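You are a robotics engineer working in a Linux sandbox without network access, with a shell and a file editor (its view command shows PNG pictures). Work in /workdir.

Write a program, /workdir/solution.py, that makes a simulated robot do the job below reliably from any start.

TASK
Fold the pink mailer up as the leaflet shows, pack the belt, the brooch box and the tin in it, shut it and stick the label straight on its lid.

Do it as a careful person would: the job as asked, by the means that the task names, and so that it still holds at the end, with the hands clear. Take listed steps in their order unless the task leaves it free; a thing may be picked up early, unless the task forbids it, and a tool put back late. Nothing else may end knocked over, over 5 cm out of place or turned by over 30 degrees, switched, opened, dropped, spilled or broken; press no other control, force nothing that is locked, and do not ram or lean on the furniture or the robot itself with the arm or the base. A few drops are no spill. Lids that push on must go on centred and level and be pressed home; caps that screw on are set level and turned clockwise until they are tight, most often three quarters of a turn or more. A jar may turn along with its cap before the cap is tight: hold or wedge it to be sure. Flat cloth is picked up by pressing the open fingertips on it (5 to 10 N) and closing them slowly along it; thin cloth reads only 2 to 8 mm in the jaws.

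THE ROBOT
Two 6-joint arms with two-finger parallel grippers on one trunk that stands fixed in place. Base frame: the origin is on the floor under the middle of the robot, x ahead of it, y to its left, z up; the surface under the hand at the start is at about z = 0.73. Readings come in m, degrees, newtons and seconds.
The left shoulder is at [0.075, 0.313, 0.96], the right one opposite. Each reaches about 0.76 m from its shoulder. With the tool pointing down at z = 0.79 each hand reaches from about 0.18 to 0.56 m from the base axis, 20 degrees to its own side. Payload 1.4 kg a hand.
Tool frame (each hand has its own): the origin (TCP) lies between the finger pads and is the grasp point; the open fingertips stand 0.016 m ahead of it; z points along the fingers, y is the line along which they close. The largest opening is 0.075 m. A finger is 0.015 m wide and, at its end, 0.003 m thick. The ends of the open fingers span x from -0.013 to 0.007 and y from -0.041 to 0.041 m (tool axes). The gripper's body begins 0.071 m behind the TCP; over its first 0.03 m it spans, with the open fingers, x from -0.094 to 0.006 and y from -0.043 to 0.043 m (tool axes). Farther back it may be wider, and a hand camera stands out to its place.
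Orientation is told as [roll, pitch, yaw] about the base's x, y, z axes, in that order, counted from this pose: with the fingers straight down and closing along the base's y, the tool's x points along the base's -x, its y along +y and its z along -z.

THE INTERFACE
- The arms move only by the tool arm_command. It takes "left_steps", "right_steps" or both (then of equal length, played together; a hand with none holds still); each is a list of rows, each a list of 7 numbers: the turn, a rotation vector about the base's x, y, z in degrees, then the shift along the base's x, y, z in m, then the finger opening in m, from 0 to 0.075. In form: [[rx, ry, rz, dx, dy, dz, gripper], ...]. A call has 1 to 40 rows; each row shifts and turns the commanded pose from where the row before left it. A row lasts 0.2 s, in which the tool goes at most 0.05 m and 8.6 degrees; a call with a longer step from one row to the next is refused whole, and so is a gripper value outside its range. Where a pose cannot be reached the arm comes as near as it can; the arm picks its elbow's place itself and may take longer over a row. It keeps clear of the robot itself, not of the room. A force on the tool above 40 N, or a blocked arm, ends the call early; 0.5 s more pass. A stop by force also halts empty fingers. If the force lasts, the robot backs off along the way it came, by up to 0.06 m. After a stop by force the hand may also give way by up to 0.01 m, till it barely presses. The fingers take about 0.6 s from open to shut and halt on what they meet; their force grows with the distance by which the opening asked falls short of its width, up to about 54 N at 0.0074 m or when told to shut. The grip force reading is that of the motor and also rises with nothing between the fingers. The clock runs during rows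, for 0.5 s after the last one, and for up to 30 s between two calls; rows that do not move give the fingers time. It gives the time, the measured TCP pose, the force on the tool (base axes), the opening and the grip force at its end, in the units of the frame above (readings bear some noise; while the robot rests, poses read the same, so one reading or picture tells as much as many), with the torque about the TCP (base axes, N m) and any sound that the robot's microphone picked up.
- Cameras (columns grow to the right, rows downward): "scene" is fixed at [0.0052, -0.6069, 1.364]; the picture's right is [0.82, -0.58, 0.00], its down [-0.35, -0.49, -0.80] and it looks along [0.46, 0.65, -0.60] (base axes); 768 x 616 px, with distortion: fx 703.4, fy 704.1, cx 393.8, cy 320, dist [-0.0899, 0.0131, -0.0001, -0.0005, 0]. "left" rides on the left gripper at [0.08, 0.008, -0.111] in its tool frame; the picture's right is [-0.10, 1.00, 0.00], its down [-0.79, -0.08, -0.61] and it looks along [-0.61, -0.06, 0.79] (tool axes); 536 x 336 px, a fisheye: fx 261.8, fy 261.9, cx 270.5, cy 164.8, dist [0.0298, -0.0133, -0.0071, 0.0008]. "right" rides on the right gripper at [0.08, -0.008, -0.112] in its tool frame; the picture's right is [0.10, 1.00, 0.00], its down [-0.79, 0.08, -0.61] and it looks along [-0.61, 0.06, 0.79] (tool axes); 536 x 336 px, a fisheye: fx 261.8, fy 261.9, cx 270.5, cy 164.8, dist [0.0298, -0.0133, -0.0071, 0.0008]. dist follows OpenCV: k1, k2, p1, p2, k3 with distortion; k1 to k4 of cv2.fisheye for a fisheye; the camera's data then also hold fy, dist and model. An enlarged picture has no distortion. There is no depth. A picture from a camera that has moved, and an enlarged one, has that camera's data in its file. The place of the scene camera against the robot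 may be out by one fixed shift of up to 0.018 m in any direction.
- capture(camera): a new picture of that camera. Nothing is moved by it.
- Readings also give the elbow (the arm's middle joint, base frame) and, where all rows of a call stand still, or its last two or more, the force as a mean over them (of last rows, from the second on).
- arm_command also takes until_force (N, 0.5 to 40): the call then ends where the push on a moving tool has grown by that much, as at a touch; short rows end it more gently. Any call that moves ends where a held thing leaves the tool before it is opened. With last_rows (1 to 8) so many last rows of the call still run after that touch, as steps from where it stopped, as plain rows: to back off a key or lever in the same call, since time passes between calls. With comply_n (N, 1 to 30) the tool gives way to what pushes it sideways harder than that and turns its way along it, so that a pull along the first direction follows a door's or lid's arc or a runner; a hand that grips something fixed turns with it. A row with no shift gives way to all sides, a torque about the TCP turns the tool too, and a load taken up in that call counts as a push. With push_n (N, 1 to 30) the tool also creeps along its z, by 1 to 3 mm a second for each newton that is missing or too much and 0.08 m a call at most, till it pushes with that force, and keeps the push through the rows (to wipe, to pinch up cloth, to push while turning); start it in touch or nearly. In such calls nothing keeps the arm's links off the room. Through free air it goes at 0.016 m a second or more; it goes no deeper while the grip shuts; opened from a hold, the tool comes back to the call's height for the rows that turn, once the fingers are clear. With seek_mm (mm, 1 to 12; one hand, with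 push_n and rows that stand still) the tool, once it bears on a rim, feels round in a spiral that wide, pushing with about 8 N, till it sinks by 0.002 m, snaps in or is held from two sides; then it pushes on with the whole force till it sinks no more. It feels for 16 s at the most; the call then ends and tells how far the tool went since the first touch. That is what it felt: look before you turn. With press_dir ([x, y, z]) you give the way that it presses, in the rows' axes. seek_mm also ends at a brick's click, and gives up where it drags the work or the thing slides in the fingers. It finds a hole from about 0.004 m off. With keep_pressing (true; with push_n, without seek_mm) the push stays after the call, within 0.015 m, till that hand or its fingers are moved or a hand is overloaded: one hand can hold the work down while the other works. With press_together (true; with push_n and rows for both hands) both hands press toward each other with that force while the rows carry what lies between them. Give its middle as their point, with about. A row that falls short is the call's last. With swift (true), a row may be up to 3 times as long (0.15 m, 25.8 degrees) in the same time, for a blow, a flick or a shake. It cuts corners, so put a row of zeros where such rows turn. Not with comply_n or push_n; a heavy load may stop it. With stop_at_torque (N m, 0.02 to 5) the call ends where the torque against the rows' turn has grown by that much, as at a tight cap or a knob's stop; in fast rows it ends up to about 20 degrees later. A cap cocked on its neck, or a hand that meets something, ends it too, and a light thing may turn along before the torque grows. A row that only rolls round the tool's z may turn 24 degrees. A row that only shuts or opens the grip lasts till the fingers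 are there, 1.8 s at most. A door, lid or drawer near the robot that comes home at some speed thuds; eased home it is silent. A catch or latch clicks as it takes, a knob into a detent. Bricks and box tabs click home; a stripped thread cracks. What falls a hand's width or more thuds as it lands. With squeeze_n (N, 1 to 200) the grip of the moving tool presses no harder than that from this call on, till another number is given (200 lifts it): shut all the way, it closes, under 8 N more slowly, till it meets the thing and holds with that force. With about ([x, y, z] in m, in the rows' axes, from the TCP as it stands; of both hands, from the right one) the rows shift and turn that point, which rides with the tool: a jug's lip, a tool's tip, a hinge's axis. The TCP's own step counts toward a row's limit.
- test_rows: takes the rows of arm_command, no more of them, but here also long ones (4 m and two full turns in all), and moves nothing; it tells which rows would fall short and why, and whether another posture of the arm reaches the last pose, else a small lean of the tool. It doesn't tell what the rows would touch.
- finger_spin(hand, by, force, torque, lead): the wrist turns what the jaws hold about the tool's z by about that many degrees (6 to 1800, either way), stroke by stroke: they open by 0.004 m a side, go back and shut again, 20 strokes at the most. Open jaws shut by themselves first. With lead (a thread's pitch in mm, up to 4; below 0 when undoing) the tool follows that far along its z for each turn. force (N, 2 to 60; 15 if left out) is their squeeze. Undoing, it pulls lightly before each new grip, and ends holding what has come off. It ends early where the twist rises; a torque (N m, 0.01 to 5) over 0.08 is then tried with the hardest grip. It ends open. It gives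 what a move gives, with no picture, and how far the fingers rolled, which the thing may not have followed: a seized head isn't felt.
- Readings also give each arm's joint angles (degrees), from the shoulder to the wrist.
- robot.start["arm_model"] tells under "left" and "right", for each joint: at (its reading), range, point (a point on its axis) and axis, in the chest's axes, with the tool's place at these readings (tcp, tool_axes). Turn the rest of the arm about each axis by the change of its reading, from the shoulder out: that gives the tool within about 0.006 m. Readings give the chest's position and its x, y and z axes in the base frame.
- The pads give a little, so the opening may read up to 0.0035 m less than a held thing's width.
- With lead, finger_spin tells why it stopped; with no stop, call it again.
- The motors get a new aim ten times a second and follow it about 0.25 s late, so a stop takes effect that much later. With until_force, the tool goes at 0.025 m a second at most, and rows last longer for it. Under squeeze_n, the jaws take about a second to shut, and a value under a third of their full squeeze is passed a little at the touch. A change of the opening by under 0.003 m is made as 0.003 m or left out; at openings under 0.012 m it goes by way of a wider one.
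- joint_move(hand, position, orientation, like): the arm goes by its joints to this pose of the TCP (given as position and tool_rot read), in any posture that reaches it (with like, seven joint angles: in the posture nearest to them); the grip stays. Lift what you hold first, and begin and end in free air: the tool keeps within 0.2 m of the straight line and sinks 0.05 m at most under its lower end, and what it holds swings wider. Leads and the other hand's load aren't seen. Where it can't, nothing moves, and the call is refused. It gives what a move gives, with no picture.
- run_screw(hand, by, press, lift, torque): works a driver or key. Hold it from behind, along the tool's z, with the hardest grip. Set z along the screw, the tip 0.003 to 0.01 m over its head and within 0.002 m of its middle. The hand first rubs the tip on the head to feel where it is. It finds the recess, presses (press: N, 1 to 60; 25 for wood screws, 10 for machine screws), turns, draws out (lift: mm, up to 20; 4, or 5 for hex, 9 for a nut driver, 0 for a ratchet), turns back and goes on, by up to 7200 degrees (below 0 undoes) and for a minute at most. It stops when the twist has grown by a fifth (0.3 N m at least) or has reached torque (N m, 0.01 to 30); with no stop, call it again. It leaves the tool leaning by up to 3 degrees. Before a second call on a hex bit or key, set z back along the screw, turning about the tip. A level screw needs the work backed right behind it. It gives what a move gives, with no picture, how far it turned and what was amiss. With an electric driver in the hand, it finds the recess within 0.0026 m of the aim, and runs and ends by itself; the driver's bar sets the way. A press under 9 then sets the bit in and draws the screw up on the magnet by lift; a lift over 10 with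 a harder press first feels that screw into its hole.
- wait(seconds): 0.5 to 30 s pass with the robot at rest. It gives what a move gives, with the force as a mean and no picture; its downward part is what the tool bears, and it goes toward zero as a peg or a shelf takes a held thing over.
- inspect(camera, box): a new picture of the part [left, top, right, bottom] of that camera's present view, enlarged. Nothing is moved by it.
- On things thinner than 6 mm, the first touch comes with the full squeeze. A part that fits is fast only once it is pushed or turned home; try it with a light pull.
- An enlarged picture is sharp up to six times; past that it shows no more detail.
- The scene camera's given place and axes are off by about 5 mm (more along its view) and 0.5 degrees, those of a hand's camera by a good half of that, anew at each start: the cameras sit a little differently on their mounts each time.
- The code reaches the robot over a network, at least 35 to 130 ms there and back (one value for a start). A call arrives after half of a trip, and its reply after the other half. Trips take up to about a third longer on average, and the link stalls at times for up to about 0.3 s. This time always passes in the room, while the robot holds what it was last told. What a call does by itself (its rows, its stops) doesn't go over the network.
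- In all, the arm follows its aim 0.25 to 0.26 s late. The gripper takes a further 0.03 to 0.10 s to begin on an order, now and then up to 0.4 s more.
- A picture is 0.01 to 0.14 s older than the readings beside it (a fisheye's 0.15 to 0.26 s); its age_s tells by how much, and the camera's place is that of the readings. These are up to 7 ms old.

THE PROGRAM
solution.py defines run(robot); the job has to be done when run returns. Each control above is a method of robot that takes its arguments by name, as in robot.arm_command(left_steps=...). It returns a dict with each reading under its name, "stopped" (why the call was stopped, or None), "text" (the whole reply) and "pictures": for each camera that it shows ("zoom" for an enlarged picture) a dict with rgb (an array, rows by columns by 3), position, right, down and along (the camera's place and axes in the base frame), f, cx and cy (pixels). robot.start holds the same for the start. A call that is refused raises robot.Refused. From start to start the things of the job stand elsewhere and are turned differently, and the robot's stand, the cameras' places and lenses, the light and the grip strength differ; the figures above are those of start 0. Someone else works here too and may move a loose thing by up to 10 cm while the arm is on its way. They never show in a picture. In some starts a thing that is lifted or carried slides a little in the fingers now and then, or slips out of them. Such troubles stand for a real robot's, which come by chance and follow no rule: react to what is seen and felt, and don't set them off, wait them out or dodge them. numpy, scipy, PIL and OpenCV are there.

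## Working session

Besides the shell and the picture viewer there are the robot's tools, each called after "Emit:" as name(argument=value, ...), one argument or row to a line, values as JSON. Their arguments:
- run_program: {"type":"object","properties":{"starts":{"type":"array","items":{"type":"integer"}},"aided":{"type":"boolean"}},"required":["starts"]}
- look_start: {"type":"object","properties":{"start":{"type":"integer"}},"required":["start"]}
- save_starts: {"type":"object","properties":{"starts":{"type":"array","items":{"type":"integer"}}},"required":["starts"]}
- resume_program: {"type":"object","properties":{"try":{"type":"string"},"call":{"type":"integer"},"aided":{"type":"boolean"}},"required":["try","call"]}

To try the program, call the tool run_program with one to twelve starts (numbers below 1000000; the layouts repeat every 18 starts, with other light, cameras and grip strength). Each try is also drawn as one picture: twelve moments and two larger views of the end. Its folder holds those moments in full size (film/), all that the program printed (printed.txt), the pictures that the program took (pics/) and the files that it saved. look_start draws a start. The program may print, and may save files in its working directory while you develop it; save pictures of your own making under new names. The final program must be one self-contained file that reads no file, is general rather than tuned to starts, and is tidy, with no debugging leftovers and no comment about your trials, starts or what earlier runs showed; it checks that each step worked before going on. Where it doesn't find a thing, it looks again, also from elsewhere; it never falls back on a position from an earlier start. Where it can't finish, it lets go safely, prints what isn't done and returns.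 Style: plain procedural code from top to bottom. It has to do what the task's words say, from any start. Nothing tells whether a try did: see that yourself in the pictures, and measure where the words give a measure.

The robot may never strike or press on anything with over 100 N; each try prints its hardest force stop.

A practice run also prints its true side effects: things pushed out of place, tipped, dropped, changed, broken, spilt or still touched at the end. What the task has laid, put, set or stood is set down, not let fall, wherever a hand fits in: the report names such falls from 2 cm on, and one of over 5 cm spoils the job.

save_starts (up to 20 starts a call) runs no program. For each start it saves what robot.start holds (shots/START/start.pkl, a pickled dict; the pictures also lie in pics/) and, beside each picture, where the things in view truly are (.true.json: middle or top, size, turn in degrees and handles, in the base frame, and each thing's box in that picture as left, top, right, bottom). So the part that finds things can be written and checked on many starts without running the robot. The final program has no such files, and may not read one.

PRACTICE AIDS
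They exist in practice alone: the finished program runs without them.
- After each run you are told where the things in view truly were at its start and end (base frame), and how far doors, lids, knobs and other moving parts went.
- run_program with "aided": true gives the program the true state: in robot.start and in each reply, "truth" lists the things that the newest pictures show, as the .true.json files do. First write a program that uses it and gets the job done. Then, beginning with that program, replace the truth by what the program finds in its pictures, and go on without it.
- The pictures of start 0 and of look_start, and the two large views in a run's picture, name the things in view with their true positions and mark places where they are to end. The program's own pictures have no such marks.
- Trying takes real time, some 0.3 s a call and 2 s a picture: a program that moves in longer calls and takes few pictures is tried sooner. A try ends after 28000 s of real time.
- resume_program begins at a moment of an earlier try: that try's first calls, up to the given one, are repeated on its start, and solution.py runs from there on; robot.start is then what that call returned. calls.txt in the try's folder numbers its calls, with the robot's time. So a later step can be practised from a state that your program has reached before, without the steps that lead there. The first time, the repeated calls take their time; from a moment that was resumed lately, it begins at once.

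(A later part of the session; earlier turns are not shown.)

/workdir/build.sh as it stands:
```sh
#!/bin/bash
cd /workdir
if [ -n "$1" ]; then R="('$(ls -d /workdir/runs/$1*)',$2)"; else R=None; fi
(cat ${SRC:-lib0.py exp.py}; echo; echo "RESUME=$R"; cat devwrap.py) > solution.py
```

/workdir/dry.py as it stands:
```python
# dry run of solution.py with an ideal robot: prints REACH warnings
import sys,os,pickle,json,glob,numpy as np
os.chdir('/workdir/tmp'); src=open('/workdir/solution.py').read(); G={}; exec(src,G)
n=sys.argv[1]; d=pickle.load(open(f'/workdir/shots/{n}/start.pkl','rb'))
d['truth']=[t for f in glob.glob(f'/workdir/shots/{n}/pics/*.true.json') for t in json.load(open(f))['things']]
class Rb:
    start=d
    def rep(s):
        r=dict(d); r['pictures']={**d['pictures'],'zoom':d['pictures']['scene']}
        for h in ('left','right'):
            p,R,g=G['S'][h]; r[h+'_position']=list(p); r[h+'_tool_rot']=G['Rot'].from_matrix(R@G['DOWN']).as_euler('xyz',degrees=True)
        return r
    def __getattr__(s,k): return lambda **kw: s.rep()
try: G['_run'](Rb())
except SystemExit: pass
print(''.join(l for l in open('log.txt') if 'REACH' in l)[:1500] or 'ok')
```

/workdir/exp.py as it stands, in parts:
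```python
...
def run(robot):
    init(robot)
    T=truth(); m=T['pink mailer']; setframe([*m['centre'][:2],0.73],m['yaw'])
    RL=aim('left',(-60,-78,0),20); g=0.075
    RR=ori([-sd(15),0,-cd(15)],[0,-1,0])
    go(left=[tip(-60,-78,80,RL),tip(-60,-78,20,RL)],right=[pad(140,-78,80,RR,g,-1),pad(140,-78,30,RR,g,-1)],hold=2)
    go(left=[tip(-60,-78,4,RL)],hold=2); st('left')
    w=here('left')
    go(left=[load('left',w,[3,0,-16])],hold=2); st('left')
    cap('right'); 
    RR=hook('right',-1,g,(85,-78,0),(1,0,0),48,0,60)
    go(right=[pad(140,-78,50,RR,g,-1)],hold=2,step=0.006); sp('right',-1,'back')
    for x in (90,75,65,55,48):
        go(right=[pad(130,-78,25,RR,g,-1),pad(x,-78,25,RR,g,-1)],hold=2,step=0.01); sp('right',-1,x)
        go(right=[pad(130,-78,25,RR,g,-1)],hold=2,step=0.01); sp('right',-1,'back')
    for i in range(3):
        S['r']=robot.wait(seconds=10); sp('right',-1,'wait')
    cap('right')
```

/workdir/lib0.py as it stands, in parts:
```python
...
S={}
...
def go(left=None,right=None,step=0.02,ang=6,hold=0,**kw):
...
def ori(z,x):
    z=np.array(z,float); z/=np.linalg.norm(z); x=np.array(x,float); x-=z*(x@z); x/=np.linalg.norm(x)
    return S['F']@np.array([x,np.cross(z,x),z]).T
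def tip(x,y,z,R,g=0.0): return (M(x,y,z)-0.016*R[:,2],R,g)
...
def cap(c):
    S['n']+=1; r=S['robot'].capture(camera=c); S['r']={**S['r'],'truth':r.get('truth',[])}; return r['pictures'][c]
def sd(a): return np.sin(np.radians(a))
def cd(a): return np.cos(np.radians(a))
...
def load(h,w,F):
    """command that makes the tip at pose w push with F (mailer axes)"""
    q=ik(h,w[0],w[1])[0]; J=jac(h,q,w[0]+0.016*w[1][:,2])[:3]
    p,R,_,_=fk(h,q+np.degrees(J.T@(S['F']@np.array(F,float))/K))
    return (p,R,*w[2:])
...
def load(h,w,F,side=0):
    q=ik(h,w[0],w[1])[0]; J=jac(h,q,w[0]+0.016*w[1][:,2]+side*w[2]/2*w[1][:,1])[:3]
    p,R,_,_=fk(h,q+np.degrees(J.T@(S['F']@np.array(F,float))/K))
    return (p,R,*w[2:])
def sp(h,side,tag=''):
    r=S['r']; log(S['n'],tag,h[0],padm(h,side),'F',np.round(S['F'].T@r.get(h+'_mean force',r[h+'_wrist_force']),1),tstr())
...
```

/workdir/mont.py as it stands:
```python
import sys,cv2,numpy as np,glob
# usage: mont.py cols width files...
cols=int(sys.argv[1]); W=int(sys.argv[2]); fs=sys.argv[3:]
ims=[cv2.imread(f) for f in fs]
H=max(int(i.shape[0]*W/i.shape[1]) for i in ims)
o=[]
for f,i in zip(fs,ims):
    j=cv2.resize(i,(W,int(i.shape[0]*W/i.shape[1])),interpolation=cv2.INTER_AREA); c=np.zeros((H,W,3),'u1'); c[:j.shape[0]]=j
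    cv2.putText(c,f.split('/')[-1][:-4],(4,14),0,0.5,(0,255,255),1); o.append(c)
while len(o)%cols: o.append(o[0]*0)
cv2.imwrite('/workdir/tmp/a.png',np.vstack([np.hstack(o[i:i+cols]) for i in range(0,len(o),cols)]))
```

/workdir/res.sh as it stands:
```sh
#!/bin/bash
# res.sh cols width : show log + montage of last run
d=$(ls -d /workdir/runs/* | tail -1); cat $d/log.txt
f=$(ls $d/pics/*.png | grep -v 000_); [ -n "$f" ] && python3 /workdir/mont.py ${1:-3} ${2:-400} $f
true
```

Emit:
run_program(
  starts=[16],
  aided=true,
)

```text
start 16: the program ran to its end; ended at 81 s after 47 calls; force stops 0; side effects: order box front is still touched; picture: runs/013_start16/film.png
truly, at the start (base frame, m): pink mailer middle [0.414, -0.095, 0.731], turned -99.0 degrees; belt middle [0.361, 0.319, 0.744], turned -96.0 degrees; pink mailer inside top [0.418, -0.096, 0.733], turned -99.0 degrees; brooch box middle [0.44, 0.311, 0.744], turned -92.0 degrees; tin middle [0.52, 0.304, 0.744], turned -96.0 degrees; label middle [0.493, -0.339, 0.805], turned -94.0 degrees; pink mailer right inner wall middle [0.384, -0.279, 0.731], turned to 0.0 degrees (shut 90.0, open 0.0); order tray middle [0.44, 0.311, 0.736], turned -96.0 degrees; pink mailer right wall top middle [0.389, -0.246, 0.731], turned to 0.0 degrees (shut 90.0, open 0.0); label feeder middle [0.538, -0.342, 0.767], turned -94.0 degrees; pink mailer right front ear middle [0.314, -0.189, 0.731], turned to -0.0 degrees (shut 90.0, open 0.0); pink mailer right outer wall middle [0.395, -0.213, 0.731], turned to -0.0 degrees (shut 90.0, open 0.0); pink mailer right back ear middle [0.478, -0.216, 0.731], turned to 0.0 degrees (shut 90.0, open 0.0)
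truly, at the end (base frame, m): pink mailer middle [0.413, -0.096, 0.732], turned -99.0 degrees; belt middle [0.361, 0.319, 0.744], turned -96.0 degrees; pink mailer inside top [0.417, -0.096, 0.733], turned -99.0 degrees; brooch box middle [0.44, 0.311, 0.744], turned -92.0 degrees; tin middle [0.52, 0.304, 0.744], turned -96.0 degrees; label middle [0.493, -0.339, 0.805], turned -94.0 degrees; pink mailer left front ear middle [0.349, 0.025, 0.732], turned to 0.2 degrees (shut 90.0, open 0.0); pink mailer right front ear middle [0.314, -0.188, 0.738], turned to 16.5 degrees (shut 90.0, open 0.0); pink mailer front wall middle [0.33, -0.082, 0.732], turned to 0.0 degrees (shut 90.0, open 0.0); pink mailer left outer wall middle [0.432, 0.022, 0.732], turned to 0.1 degrees (shut 90.0, open 0.0); pink mailer right outer wall middle [0.394, -0.213, 0.732], turned to -0.0 degrees (shut 90.0, open 0.0); pink mailer right wall top middle [0.389, -0.246, 0.732], turned to -0.0 degrees (shut 90.0, open 0.0); pink mailer left wall top middle [0.438, 0.055, 0.732], turned to -0.0 degrees (shut 90.0, open 0.0); pink mailer right inner wall middle [0.383, -0.279, 0.732], turned to -0.0 degrees (shut 90.0, open 0.0); pink mailer left inner wall middle [0.443, 0.088, 0.732], turned to -0.0 degrees (shut 90.0, open 0.0); pink mailer right back ear middle [0.478, -0.216, 0.732], turned to -0.0 degrees (shut 90.0, open 0.0)
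truly, parts that move: pink mailer right inner wall turns from 90 (shut) to 0 (open) degrees: 0 at the start, 0 to 0 on the way, -0 at the end; pink mailer right wall top turns from 90 (shut) to 0 (open) degrees: 0 at the start, 0 to 0 on the way, -0 at the end; pink mailer right front ear turns from 90 (shut) to 0 (open) degrees: -0 at the start, -0.1 to 41.8 on the way, 16.5 at the end; pink mailer right outer wall turns from 90 (shut) to 0 (open) degrees: -0 at the start, -0 to -0 on the way, -0 at the end; pink mailer right back ear turns from 90 (shut) to 0 (open) degrees: 0 at the start, 0 to 0 on the way, -0 at the end; pink mailer left front ear turns from 90 (shut) to 0 (open) degrees: -0 at the start, -0 to 0.2 on the way, 0.2 at the end; pink mailer front wall turns from 90 (shut) to 0 (open) degrees: 0 at the start, 0 to 0 on the way, 0 at the end; pink mailer left outer wall turns from 90 (shut) to 0 (open) degrees: -0 at the start, -0 to 0.2 on the way, 0.1 at the end
```

```bash
/workdir/res.sh
```

```text
4  l c [-60. -78.   4.] m [-60.5 -78.1  12.1] F [-0.9 -1.2  3.8] M[0. 0. 2.] -99.0 t0 
6  l c [ -78.7 -119.1  -31.6] m [-57.6 -81.7   9.2] F [-2.9 -0.1 16.9] M[0. 0. 2.] -99.0 t0 
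11 land r [139.2 -75.8  -0. ] F [ 0.4 -1.   4.4] M[0. 0. 2.] -99.0 t0 
13 v r [131.6 -76.5   0.2] F [ 5.2 -0.2  4.3] M[0. 0. 2.] -99.0 t0 
15 v r [131.4 -76.4   0.3] F [5.3 0.7 1.6] M[0. 0. 2.] -99.0 t0 
17 20 r [130.  -76.5  12.1] F [ 4.8  1.1 -1.2] M[0. 0. 2.] -99.0 t0 rfe=13
19 40 r [124.5 -76.7  26.9] F [ 3.3  4.1 -0.8] M[ 0. -1.  2.] -99.0 t0 rfe=32
21 60 r [119.4 -77.1  33.9] F [2.7 0.5 1.2] M[ 0. -1.  2.] -99.0 t0 rfe=42
23 back r [139.9 -78.5  48.1] F [-1.1  1.7 -0.6] M[ 0. -1.  2.] -99.0 t0 rfe=16
25 90 r [ 91.5 -79.3  24.2] F [ 1.2 -1.9  0.8] M[ 0. -1.  2.] -99.0 t0 rfe=16
27 back r [129.3 -78.8  21.6] F [-1.3  1.8 -1.5] M[ 0. -1.  2.] -99.0 t0 rfe=16
29 75 r [ 75.8 -79.   24.2] F [ 1.4 -1.7  1. ] M[ 0. -1.  2.] -99.0 t0 rfe=16
31 back r [132.1 -79.3  22.5] F [-1.4  2.2 -1.1] M[ 0. -1.  2.] -99.0 t0 rfe=16
33 65 r [ 67.9 -80.1  24. ] F [ 2.3 -1.4  0.3] M[ 0. -1.  2.] -99.0 t0 rfe=16
35 back r [131.4 -80.5  22.1] F [-1.1  1.6 -1.3] M[ 0. -1.  2.] -99.0 t0 rfe=16
37 55 r [ 68.3 -80.5  26.2] F [ 7.1 -1.7  2.9] M[ 0. -1.  2.] -99.0 t0 rfe=16
39 back r [131.2 -78.9  21.3] F [-0.8  1.8 -1.1] M[ 0. -1.  2.] -99.0 t0 rfe=16
41 48 r [ 66.5 -78.5  28.3] F [ 9.6 -0.8  4.8] M[ 0. -1.  2.] -99.0 t0 rfe=16
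43 back r [129.5 -80.3  22.3] F [-1.1  1.5 -0.9] M[ 0. -1.  2.] -99.0 t0 rfe=16
43 wait r [129.6 -80.5  22.3] F [-0.6  0.8 -0.6] M[ 0. -1.  2.] -99.0 t0 rfe=16
43 wait r [129.7 -80.6  22.4] F [-0.6  0.8 -0.6] M[ 0. -1.  2.] -99.0 t0 rfe=16
43 wait r [129.8 -80.6  22.4] F [-0.5  0.7 -0.5] M[ 1. -1.  2.] -99.0 t0 rfe=16
```

```bash
cd /workdir; python3 - <<'E'
s=open('exp.py').read()
i=s.index("    for x in (90,75")
s=s[:i]+'''    RR=ori([-sd(20),0,-cd(20)],[0,-1,0])
    go(right=[tip(145,-78,40,RR),tip(145,-78,5,RR)],hold=2,step=0.008,ang=2)
    a0=8
    for a1 in (60,90,120,150):
        go(right=[tip(85+36*cd(a)+4*sd(a),-78,2+36*sd(a)-4*cd(a),RR) for a in range(a0,a1+1,6)],hold=2,step=0.008); sp('right',-1,a1)
        a0=int(a1*0.3)
        go(right=[tip(85+36*cd(a)+4*sd(a),-78,2+36*sd(a)-4*cd(a),RR) for a in range(a1,a0-1,-10)],hold=2,step=0.008); sp('right',-1,'back')
    for i in range(3):
        S['r']=robot.wait(seconds=10); sp('right',-1,'wait')
    cap('right')
'''
open('exp.py','w').write(s)
E
./build.sh 013 23; python3 dry.py 16 2>&1 | tail -3; sed -n 21,25p runs/013*/calls.txt
```

```text
ok
21 21.8 s arm_command
22 21.9 s test_rows
23 24.2 s arm_command
24 24.3 s test_rows
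25 26.6 s arm_command
```

Emit:
resume_program(
  try="013_start16",
  call=23,
  aided=true,
)

```text
start 16: the program ran to its end; ended at 86 s after 22 calls; force stops 0; side effects: order box front is still touched; picture: runs/014_start16/film.png
truly, at the start (base frame, m): pink mailer middle [0.414, -0.095, 0.731], turned -99.0 degrees; belt middle [0.361, 0.319, 0.744], turned -96.0 degrees; pink mailer inside top [0.418, -0.096, 0.733], turned -99.0 degrees; brooch box middle [0.44, 0.311, 0.744], turned -92.0 degrees; tin middle [0.52, 0.304, 0.744], turned -96.0 degrees; label middle [0.493, -0.339, 0.805], turned -94.0 degrees; pink mailer right inner wall middle [0.384, -0.279, 0.731], turned to 0.0 degrees (shut 90.0, open 0.0); order tray middle [0.44, 0.311, 0.736], turned -96.0 degrees; pink mailer right wall top middle [0.389, -0.246, 0.731], turned to 0.0 degrees (shut 90.0, open 0.0); label feeder middle [0.538, -0.342, 0.767], turned -94.0 degrees; pink mailer right front ear middle [0.314, -0.189, 0.731], turned to -0.0 degrees (shut 90.0, open 0.0); pink mailer right outer wall middle [0.395, -0.213, 0.731], turned to -0.0 degrees (shut 90.0, open 0.0); pink mailer right back ear middle [0.478, -0.216, 0.731], turned to 0.0 degrees (shut 90.0, open 0.0)
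truly, at the end (base frame, m): pink mailer middle [0.413, -0.096, 0.732], turned -99.0 degrees; belt middle [0.361, 0.319, 0.744], turned -96.0 degrees; pink mailer inside top [0.417, -0.096, 0.733], turned -99.0 degrees; brooch box middle [0.44, 0.311, 0.744], turned -92.0 degrees; tin middle [0.52, 0.304, 0.744], turned -96.0 degrees; label middle [0.493, -0.339, 0.805], turned -94.0 degrees; pink mailer left front ear middle [0.349, 0.025, 0.732], turned to 0.3 degrees (shut 90.0, open 0.0); pink mailer right front ear middle [0.317, -0.172, 0.754], turned to 74.6 degrees (shut 90.0, open 0.0); pink mailer front wall middle [0.33, -0.082, 0.732], turned to 0.0 degrees (shut 90.0, open 0.0); pink mailer right outer wall middle [0.394, -0.213, 0.732], turned to -0.0 degrees (shut 90.0, open 0.0); pink mailer left outer wall middle [0.433, 0.022, 0.732], turned to 0.3 degrees (shut 90.0, open 0.0); pink mailer right wall top middle [0.389, -0.246, 0.732], turned to -0.0 degrees (shut 90.0, open 0.0); pink mailer right inner wall middle [0.383, -0.279, 0.732], turned to -0.0 degrees (shut 90.0, open 0.0); pink mailer left wall top middle [0.438, 0.055, 0.732], turned to -0.0 degrees (shut 90.0, open 0.0); pink mailer left inner wall middle [0.443, 0.088, 0.732], turned to -0.0 degrees (shut 90.0, open 0.0); pink mailer right back ear middle [0.478, -0.216, 0.732], turned to -0.0 degrees (shut 90.0, open 0.0)
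truly, parts that move: pink mailer right inner wall turns from 90 (shut) to 0 (open) degrees: 0 at the start, 0 to 0 on the way, -0 at the end; pink mailer right wall top turns from 90 (shut) to 0 (open) degrees: 0 at the start, 0 to 0 on the way, -0 at the end; pink mailer right front ear turns from 90 (shut) to 0 (open) degrees: -0 at the start, -0.1 to 142.2 on the way, 74.6 at the end; pink mailer right outer wall turns from 90 (shut) to 0 (open) degrees: -0 at the start, -0 to -0 on the way, -0 at the end; pink mailer right back ear turns from 90 (shut) to 0 (open) degrees: 0 at the start, 0 to 0 on the way, -0 at the end; pink mailer left front ear turns from 90 (shut) to 0 (open) degrees: -0 at the start, -0 to 0.3 on the way, 0.3 at the end; pink mailer front wall turns from 90 (shut) to 0 (open) degrees: 0 at the start, 0 to 0 on the way, 0 at the end; pink mailer left outer wall turns from 90 (shut) to 0 (open) degrees: -0 at the start, -0 to 0.3 on the way, 0.3 at the end
```

```bash
/workdir/res.sh | tail -n +10; head -3 /workdir/runs/014*/calls.txt; tail -2 /workdir/runs/014*/calls.txt
```

```text
27 60 r [119.9 -78.6  23.7] F [ 3.7 -0.2  0.3] M[ 0. -1.  2.] -99.0 t0 rfe=44
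29 back r [130.6 -78.9   6.3] F [3.  0.2 2.2] M[ 0. -1.  2.] -99.0 t0 rfe=21
31 90 r [ 99.  -80.6  33.2] F [ 1.2 -0.1 -0.4] M[ 0. -1.  2.] -99.0 t0 rfe=73
33 back r [120.9 -78.2  15.8] F [0.3 0.  1.5] M[ 0. -1.  2.] -99.0 t0 rfe=43
35 120 r [ 78.3 -79.   32.8] F [ 2.1 -1.6  0.7] M[ 0. -1.  2.] -99.0 t0 rfe=104
37 back r [115.8 -76.5  20.6] F [-0.4 -0.3  1.4] M[ 0. -1.  2.] -99.0 t0 rfe=54
39 150 r [ 59.3 -79.5  22.6] F [ 1.6 -1.6  1.4] M[ 0. -1.  2.] -99.0 t0 rfe=142
41 back r [112.  -77.3  26.2] F [-0.4 -0.1  1.2] M[ 0. -1.  2.] -99.0 t0 rfe=75
41 wait r [112.1 -77.5  26. ] F [-0.3 -0.2  0.7] M[ 0. -1.  2.] -99.0 t0 rfe=75
41 wait r [112.3 -77.8  25.8] F [-0.3 -0.1  0.7] M[ 0. -1.  2.] -99.0 t0 rfe=75
41 wait r [112.3 -77.9  25.5] F [-0.1 -0.2  0.5] M[ 1. -1.  2.] -99.0 t0 rfe=75
1 0.1 s test_rows
2 7.2 s arm_command
3 7.3 s test_rows
44 85.6 s wait
45 85.7 s capture
```

```bash
cd /workdir
python3 - <<'E'
s=open('exp.py').read()
s+='''    def arc(a0,a1,tag,r=36):
        go(right=[tip(85+r*cd(a)+4*sd(a),-78,2+r*sd(a)-4*cd(a),RR) for a in np.linspace(a0,a1,8)],hold=2,step=0.008); sp('right',-1,tag)
    arc(45,150,'fold')
    S['r']=robot.wait(seconds=20); sp('right',-1,'wait')
    arc(150,45,'back')
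    arc(45,150,'fold')
    go(right=[tip(52,-78,14,RR)],hold=2,step=0.004); sp('right',-1,'14')
    go(right=[tip(52,-78,6,RR)],hold=2,step=0.004); sp('right',-1,'6')
    go(right=[tip(52,-78,-2,RR)],hold=2,step=0.004); sp('right',-1,'-2')
    cap('right')
    arc(160,45,'back',40)
    S['r']=robot.wait(seconds=10); sp('right',-1,'wait')
    cap('right')
'''
open('exp.py','w').write(s)
E
./build.sh 014 45; python3 dry.py 16 2>&1 | tail -3
```

```text
ok
```

Emit:
resume_program(
  try="014_start16",
  call=45,
  aided=true,
)

```text
start 16: the program ran to its end; ended at 138 s after 18 calls; force stops 0; side effects: order box front is still touched; picture: runs/015_start16/film.png
truly, at the start (base frame, m): pink mailer middle [0.414, -0.095, 0.731], turned -99.0 degrees; belt middle [0.361, 0.319, 0.744], turned -96.0 degrees; pink mailer inside top [0.418, -0.096, 0.733], turned -99.0 degrees; brooch box middle [0.44, 0.311, 0.744], turned -92.0 degrees; tin middle [0.52, 0.304, 0.744], turned -96.0 degrees; label middle [0.493, -0.339, 0.805], turned -94.0 degrees; pink mailer right inner wall middle [0.384, -0.279, 0.731], turned to 0.0 degrees (shut 90.0, open 0.0); order tray middle [0.44, 0.311, 0.736], turned -96.0 degrees; pink mailer right wall top middle [0.389, -0.246, 0.731], turned to 0.0 degrees (shut 90.0, open 0.0); label feeder middle [0.538, -0.342, 0.767], turned -94.0 degrees; pink mailer right front ear middle [0.314, -0.189, 0.731], turned to -0.0 degrees (shut 90.0, open 0.0); pink mailer right outer wall middle [0.395, -0.213, 0.731], turned to -0.0 degrees (shut 90.0, open 0.0); pink mailer right back ear middle [0.478, -0.216, 0.731], turned to 0.0 degrees (shut 90.0, open 0.0)
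truly, at the end (base frame, m): pink mailer middle [0.413, -0.096, 0.732], turned -99.0 degrees; belt middle [0.361, 0.319, 0.744], turned -96.0 degrees; pink mailer inside top [0.417, -0.096, 0.733], turned -99.0 degrees; brooch box middle [0.44, 0.311, 0.744], turned -92.0 degrees; tin middle [0.52, 0.304, 0.744], turned -96.0 degrees; label middle [0.493, -0.339, 0.805], turned -94.0 degrees; pink mailer left front ear middle [0.349, 0.025, 0.732], turned to 0.3 degrees (shut 90.0, open 0.0); pink mailer right front ear middle [0.318, -0.162, 0.755], turned to 99.4 degrees (shut 90.0, open 0.0); pink mailer front wall middle [0.33, -0.082, 0.732], turned to 0.0 degrees (shut 90.0, open 0.0); pink mailer right outer wall middle [0.394, -0.213, 0.732], turned to 0.0 degrees (shut 90.0, open 0.0); pink mailer right wall top middle [0.389, -0.246, 0.732], turned to -0.0 degrees (shut 90.0, open 0.0); pink mailer left outer wall middle [0.432, 0.022, 0.732], turned to 0.2 degrees (shut 90.0, open 0.0); pink mailer right inner wall middle [0.383, -0.279, 0.732], turned to -0.0 degrees (shut 90.0, open 0.0); pink mailer left wall top middle [0.438, 0.055, 0.732], turned to -0.0 degrees (shut 90.0, open 0.0); pink mailer left inner wall middle [0.443, 0.088, 0.732], turned to -0.0 degrees (shut 90.0, open 0.0); pink mailer right back ear middle [0.478, -0.216, 0.732], turned to -0.0 degrees (shut 90.0, open 0.0)
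truly, parts that move: pink mailer right inner wall turns from 90 (shut) to 0 (open) degrees: 0 at the start, 0 to 0 on the way, -0 at the end; pink mailer right wall top turns from 90 (shut) to 0 (open) degrees: 0 at the start, 0 to 0 on the way, -0 at the end; pink mailer right front ear turns from 90 (shut) to 0 (open) degrees: -0 at the start, -0 to 172 on the way, 99.4 at the end; pink mailer right outer wall turns from 90 (shut) to 0 (open) degrees: -0 at the start, -0 to -0 on the way, 0 at the end; pink mailer right back ear turns from 90 (shut) to 0 (open) degrees: 0 at the start, 0 to 0 on the way, -0 at the end; pink mailer left front ear turns from 90 (shut) to 0 (open) degrees: 0.2 at the start, 0.2 to 0.3 on the way, 0.3 at the end; pink mailer front wall turns from 90 (shut) to 0 (open) degrees: 0 at the start, 0 to 0 on the way, 0 at the end; pink mailer left outer wall turns from 90 (shut) to 0 (open) degrees: 0.2 at the start, 0.2 to 0.3 on the way, 0.2 at the end
```

```bash
/workdir/res.sh 3 500| tail -n +21
```

```text
44 fold r [ 58.9 -79.6  22.3] F [ 1.8 -2.   1.3] M[ 1. -1.  2.] -99.0 t0 rfe=144
44 wait r [ 58.8 -79.5  22.1] F [ 1.3 -0.9  0.9] M[ 1. -1.  2.] -99.0 t0 rfe=144
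46 back r [115.1 -76.7  23. ] F [-0.3 -0.8  1.2] M[ 1. -1.  2.] -99.0 t0 rfe=86
48 fold r [ 59.1 -80.3  22. ] F [ 1.9 -1.5  1.3] M[ 1. -1.  2.] -99.0 t0 rfe=144
50 14 r [ 54.2 -80.2  13.4] F [ 1.2 -1.6  1.7] M[ 1. -1.  2.] -99.0 t0 rfe=161
52 6 r [ 53.  -79.7   7.5] F [ 1.4 -1.9  4.1] M[ 1. -1.  2.] -99.0 t0 rfe=172
54 -2 r [ 53.  -80.1   7.1] F [ 3.5 -3.1  9.9] M[ 1. -1.  2.] -99.0 t0 rfe=172
57 back r [116.  -77.2  26.3] F [-0.5  0.2  0.8] M[ 1. -1.  2.] -99.0 t0 rfe=100
57 wait r [116.2 -77.5  26.2] F [-0.3  0.   0.6] M[ 1. -1.  2.] -99.0 t0 rfe=99
```

View /workdir/tmp/a.png

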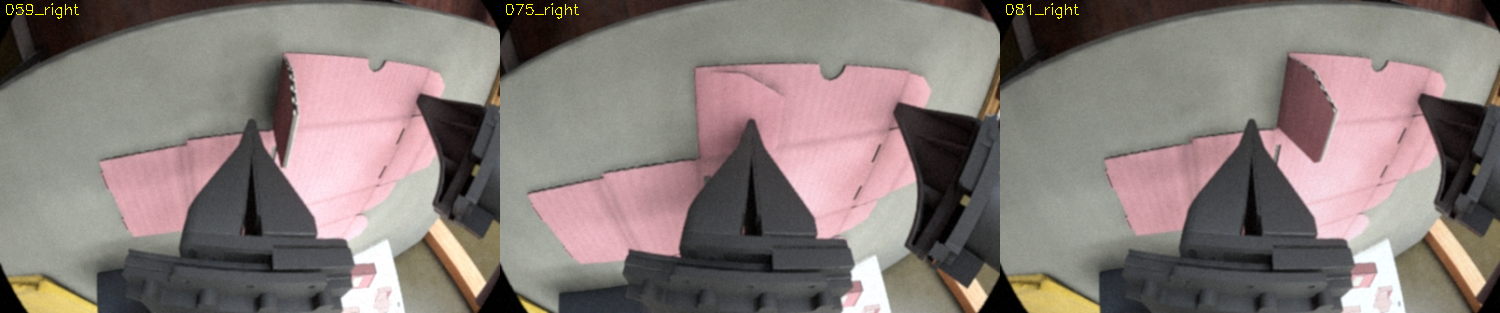

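```bash
cd /workdir && ls && cat lib0.py
```

```text
build.sh
devwrap.py
dry.py
exp.py
lib0.py
mont.py
pics
res.sh
runs
shots
solution.py
start0
tmp
import json, time, pickle
import numpy as np, cv2
from scipy.spatial.transform import Rotation as Rot
DOWN=np.diag([-1.,1.,-1.])
S={}
LOG=open('log.txt','w')
def log(*a):
    print(*a,file=LOG); LOG.flush()
def rot(axis,deg): 
    axis=np.asarray(axis,float); return Rot.from_rotvec(axis/np.linalg.norm(axis)*np.radians(deg)).as_matrix()
def rpy2R(a): return Rot.from_euler('xyz',a,degrees=True).as_matrix()@DOWN
def meas(h,r=None):
    r=r or S['r']; return np.array(r[h+'_position']),rpy2R(r[h+'_tool_rot'])
def init(robot):
    S['robot']=robot; S['r']=robot.start; S['n']=0
    for h in ('left','right'):
        p,R=meas(h); S[h]=[p,R,robot.start[h+'_finger_gap'] if robot.start[h+'_finger_gap']<0.074 else 0.075]
def rows_for(h,way,step,ang):
    p,R,g=S[h]; n=[]
    for w in way:
        n.append(max(1,int(np.ceil(max(np.linalg.norm(w[0]-p)/step,np.degrees(Rot.from_matrix(w[1]@R.T).magnitude())/ang)-1e-6))))
        p,R=w[0],w[1]
    return n
def go(left=None,right=None,step=0.02,ang=6,hold=0,**kw):
    ways={h:w for h,w in (('left',left),('right',right)) if w}
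    for h,way in ways.items():
        for w in way:
            if margin(h,w[0],w[1])<2: log('REACH',h,w[0].round(3),ik(h,w[0],w[1])[0].round()); raise SystemExit
    n=np.max([rows_for(h,w,step,ang) for h,w in ways.items()],axis=0)
    rows={}
    for h,way in ways.items():
        p,R,g=S[h]; rr=[]
        for w,k in zip(way,n):
            rv=np.degrees(Rot.from_matrix(w[1]@R.T).as_rotvec())
            g1=w[2] if len(w)>2 else g
            for i in range(k): rr.append([*(rv/k),*((w[0]-p)/k),g+(g1-g)*(i+1)/k])
            p,R,g=np.array(w[0],float),w[1],g1
        rr+=[[0]*6+[g]]*hold
        rows[h]=[[float(x) for x in q[:6]]+[float(np.clip(q[6],0,0.075))] for q in rr]; S[h]=[p,R,g]
    N=len(next(iter(rows.values())))
    for i in range(0,N,40):
        t=S['robot'].test_rows(**{h+'_steps':v[i:i+40] for h,v in rows.items()}); S['n']+=1
        if 'short' in t['text'] and 'would fall' in t['text']: log('SHORT',t['text']); raise RuntimeError('short')
        r=S['robot'].arm_command(**{h+'_steps':v[i:i+40] for h,v in rows.items()},**kw)
        S['r']=r; S['n']+=1
        if r['stopped']:
            log('STOP',r['stopped'])
            for h in ways: S[h][0],S[h][1]=meas(h)
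            break
    return r
def project(c,P):
    q=(np.asarray(P,float)-c['position'])@np.array([c['right'],c['down'],c['along']]).T
    x,y=q[...,0]/q[...,2],q[...,1]/q[...,2]
    m=c.get('model')
    if m=='fisheye':
        rr=np.hypot(q[...,0],q[...,1])+1e-12; t=np.arctan2(rr,q[...,2]); k=c['dist']
        td=t*(1+k[0]*t**2+k[1]*t**4+k[2]*t**6+k[3]*t**8); x,y=q[...,0]/rr*td,q[...,1]/rr*td
    elif m:
        k=c['dist']; r2=x*x+y*y; d=1+k[0]*r2+k[1]*r2*r2+k[4]*r2**3
        x,y=x*d+2*k[2]*x*y+k[3]*(r2+2*x*x),y*d+k[2]*(r2+2*y*y)+2*k[3]*x*y
    return np.stack([c['f']*x+c['cx'],c.get('fy',c['f'])*y+c['cy']],-1)
def zoom(P,half,cam='scene'):
    c=S['robot'].start['pictures']['scene'] if 'scene' not in S else S['scene']
    u,v=project(c,P); d=np.linalg.norm(P-c['position']); a=half*c['f']/d
    b=[int(max(0,u-a*1.25)),int(max(0,v-a)),int(min(767,u+a*1.25)),int(min(615,v+a))]
    S['n']+=1
    return S['robot'].inspect(camera='scene',box=b)
def truth(r=None):
    r=r or S['r']; return {t['name'].replace('pink mailer ',''):t for t in r.get('truth',[])}
def now(n): return truth().get(n,{}).get('now',0)
def tstr(r=None):
    T=truth(r); s=''
    if 'pink mailer' in T: s+=f"M{T['pink mailer']['centre']} {T['pink mailer']['yaw']} t{T['pink mailer']['tilt']} "
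    return s+' '.join(f"{''.join(w[0] for w in k.split())}={t['now']:.0f}" for k,t in sorted(T.items()) if 'now' in t)
def setframe(o,yaw):
    S['o']=np.array(o,float); S['F']=rot([0,0,1],yaw)
def M(x,y,z): return S['o']+S['F']@np.array([x,y,z])/1000
def ori(z,x):
    z=np.array(z,float); z/=np.linalg.norm(z); x=np.array(x,float); x-=z*(x@z); x/=np.linalg.norm(x)
    return S['F']@np.array([x,np.cross(z,x),z]).T
def tip(x,y,z,R,g=0.0): return (M(x,y,z)-0.016*R[:,2],R,g)
def tipm(h):
    p,R=meas(h); return np.round(S['F'].T@(p+0.016*R[:,2]-S['o'])*1000,1)
def tipc(h):
    p,R=S[h][:2]; return np.round(S['F'].T@(p+0.016*R[:,2]-S['o'])*1000,1)
def st(h,tag=''):
    r=S['r']; log(S['n'],tag,h[0],'c',tipc(h),'m',tipm(h),'F',np.round(S['F'].T@r.get(h+'_mean force',r[h+'_wrist_force']),1),tstr())
def cap(c):
    S['n']+=1; r=S['robot'].capture(camera=c); S['r']={**S['r'],'truth':r.get('truth',[])}; return r['pictures'][c]
def sd(a): return np.sin(np.radians(a))
def cd(a): return np.cos(np.radians(a))
def st(h,tag=''):
    r=S['r']; log(S['n'],tag,h[0],'c',tipc(h),'m',tipm(h),'F',np.round(S['F'].T@r.get(h+'_mean force',r[h+'_wrist_force']),1),tstr())
    S.setdefault('rec',[]).append((h,S[h][0].copy(),S[h][1].copy(),{k:v for k,v in r.items() if k!='pictures'}))
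    pickle.dump(S['rec'],open('rec.pkl','wb'))
def tstr(r=None):
    T=truth(r); s=''
    if 'pink mailer' in T: s+=f"M{np.round(S['F'].T@(T['pink mailer']['centre']-S['o'])*1000)} {T['pink mailer']['yaw']} t{T['pink mailer']['tilt']} "
    return s+' '.join(f"{''.join(w[0] for w in k.split())}={t['now']:.0f}" for k,t in sorted(T.items()) if 'now' in t and abs(t['now'])>0.5)
np.set_printoptions(suppress=True,linewidth=200)
BASE={'left':np.array([0.06,0.3,0.96]),'right':np.array([0.06,-0.3,0.96])}
def ik(h,p,R):
    """returns joints (deg) [j1,j2,j4,j5,j6,j7], margin(deg), points"""
    z,x=R[:,2],R[:,0]
    W=p-0.1661*z-0.0445*x-BASE[h]
    az=np.arctan2(W[1],W[0]); e=np.array([np.cos(az),np.sin(az),0]); n=np.array([-e[1],e[0],0]); up=np.array([0,0,1.])
    d=z-n*(z@n); d/=np.linalg.norm(d)
    Q=W-0.074*d; r,hh=Q@e-0.02,Q[2]; L=np.hypot(r,hh); a,b=0.264,0.2523
    c=(a*a+L*L-b*b)/(2*a*L)
    over=max(0,L-(a+b))
    e1=np.arctan2(hh,r)+np.arccos(np.clip(c,-1,1))
    E=0.02*e+a*(np.cos(e1)*e+np.sin(e1)*up)
    e2=np.arctan2(Q[2]-E[2],(Q-E)@e); e3=np.arctan2(d[2],d@e)
    j2=90-np.degrees(e1); j4=np.degrees(e1-e2)+13.75; j5=np.degrees(e2-e3)-13.75
    k=np.cross(d,n); s=1 if h=='right' else -1
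    j6=90-s*np.degrees(np.arcsin(np.clip(z@n,-1,1)))
    y0=np.cross(z,k); j7=np.degrees(np.arctan2(-x@y0,-x@k))
    q=np.array([s*np.degrees(az),j2,j4,j5,j6,s*j7])
    return q,over,(E+BASE[h],Q+BASE[h],W+BASE[h])

LO=np.array([-148,-88,6,-88,2,-118]);HI=np.array([173,118,175,88,178,118])
def margin(h,p,R):
    q,o,_=ik(h,p,R)
    return -o*1000 if o>0 else min((q-LO).min(),(HI-q).min(),q[2]-13.75)
def fk(h,q):
    """q deg as ik(); returns p,R, joint axes, joint points"""
    s=1 if h=='right' else -1
    az=np.radians(s*q[0]); e=np.array([np.cos(az),np.sin(az),0]); n=np.array([-e[1],e[0],0]); up=np.array([0,0,1.])
    u=lambda a: cd(a)*e+sd(a)*up
    e1=90-q[1]; e2=e1-(q[2]-13.75); e3=e2-(q[3]+13.75)
    P2=BASE[h]+0.02*e; E=P2+0.264*u(e1); Q=E+0.2523*u(e2); d=u(e3); W=Q+0.074*d
    k=np.cross(d,n); b=s*(90-q[4]); z=cd(b)*d+sd(b)*n
    x=-(cd(s*q[5])*k+sd(s*q[5])*np.cross(z,k))
    R=np.array([x,np.cross(z,x),z]).T
    return W+0.1661*z+0.0445*x,R,np.array([s*up,n,n,n,-s*k,s*z]),np.array([BASE[h],P2,E,Q,W,W])
def jac(h,q,at=None):
    p,R,A,P=fk(h,q)
    return np.vstack([np.cross(A,(p if at is None else at)-P).T,A.T])
K=np.array([75,70,70,20,12,10.])
def load(h,w,F):
    """command that makes the tip at pose w push with F (mailer axes)"""
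    q=ik(h,w[0],w[1])[0]; J=jac(h,q,w[0]+0.016*w[1][:,2])[:3]
    p,R,_,_=fk(h,q+np.degrees(J.T@(S['F']@np.array(F,float))/K))
    return (p,R,*w[2:])
def here(h): return (*meas(h),S[h][2])
def pad(x,y,z,R,g,side):
    return (M(x,y,z)-0.016*R[:,2]-side*g/2*R[:,1],R,g)
def padm(h,side):
    p,R=meas(h); return np.round(S['F'].T@(p+0.016*R[:,2]+side*S['r'][h+'_finger_gap']/2*R[:,1]-S['o'])*1000,1)
def load(h,w,F,side=0):
    q=ik(h,w[0],w[1])[0]; J=jac(h,q,w[0]+0.016*w[1][:,2]+side*w[2]/2*w[1][:,1])[:3]
    p,R,_,_=fk(h,q+np.degrees(J.T@(S['F']@np.array(F,float))/K))
    return (p,R,*w[2:])
def sp(h,side,tag=''):
    r=S['r']; log(S['n'],tag,h[0],padm(h,side),'F',np.round(S['F'].T@r.get(h+'_mean force',r[h+'_wrist_force']),1),tstr())
def aim(h,pt,tilt,roll=0,turn=0):
    e=M(*pt)-BASE[h]; e[2]=0; e/=np.linalg.norm(e); e=rot([0,0,1],turn)@e
    z=sd(tilt)*e-cd(tilt)*np.array([0,0,1.]); x=-cd(tilt)*e-sd(tilt)*np.array([0,0,1.])
    return rot(z,roll)@np.array([x,np.cross(z,x),z]).T
```

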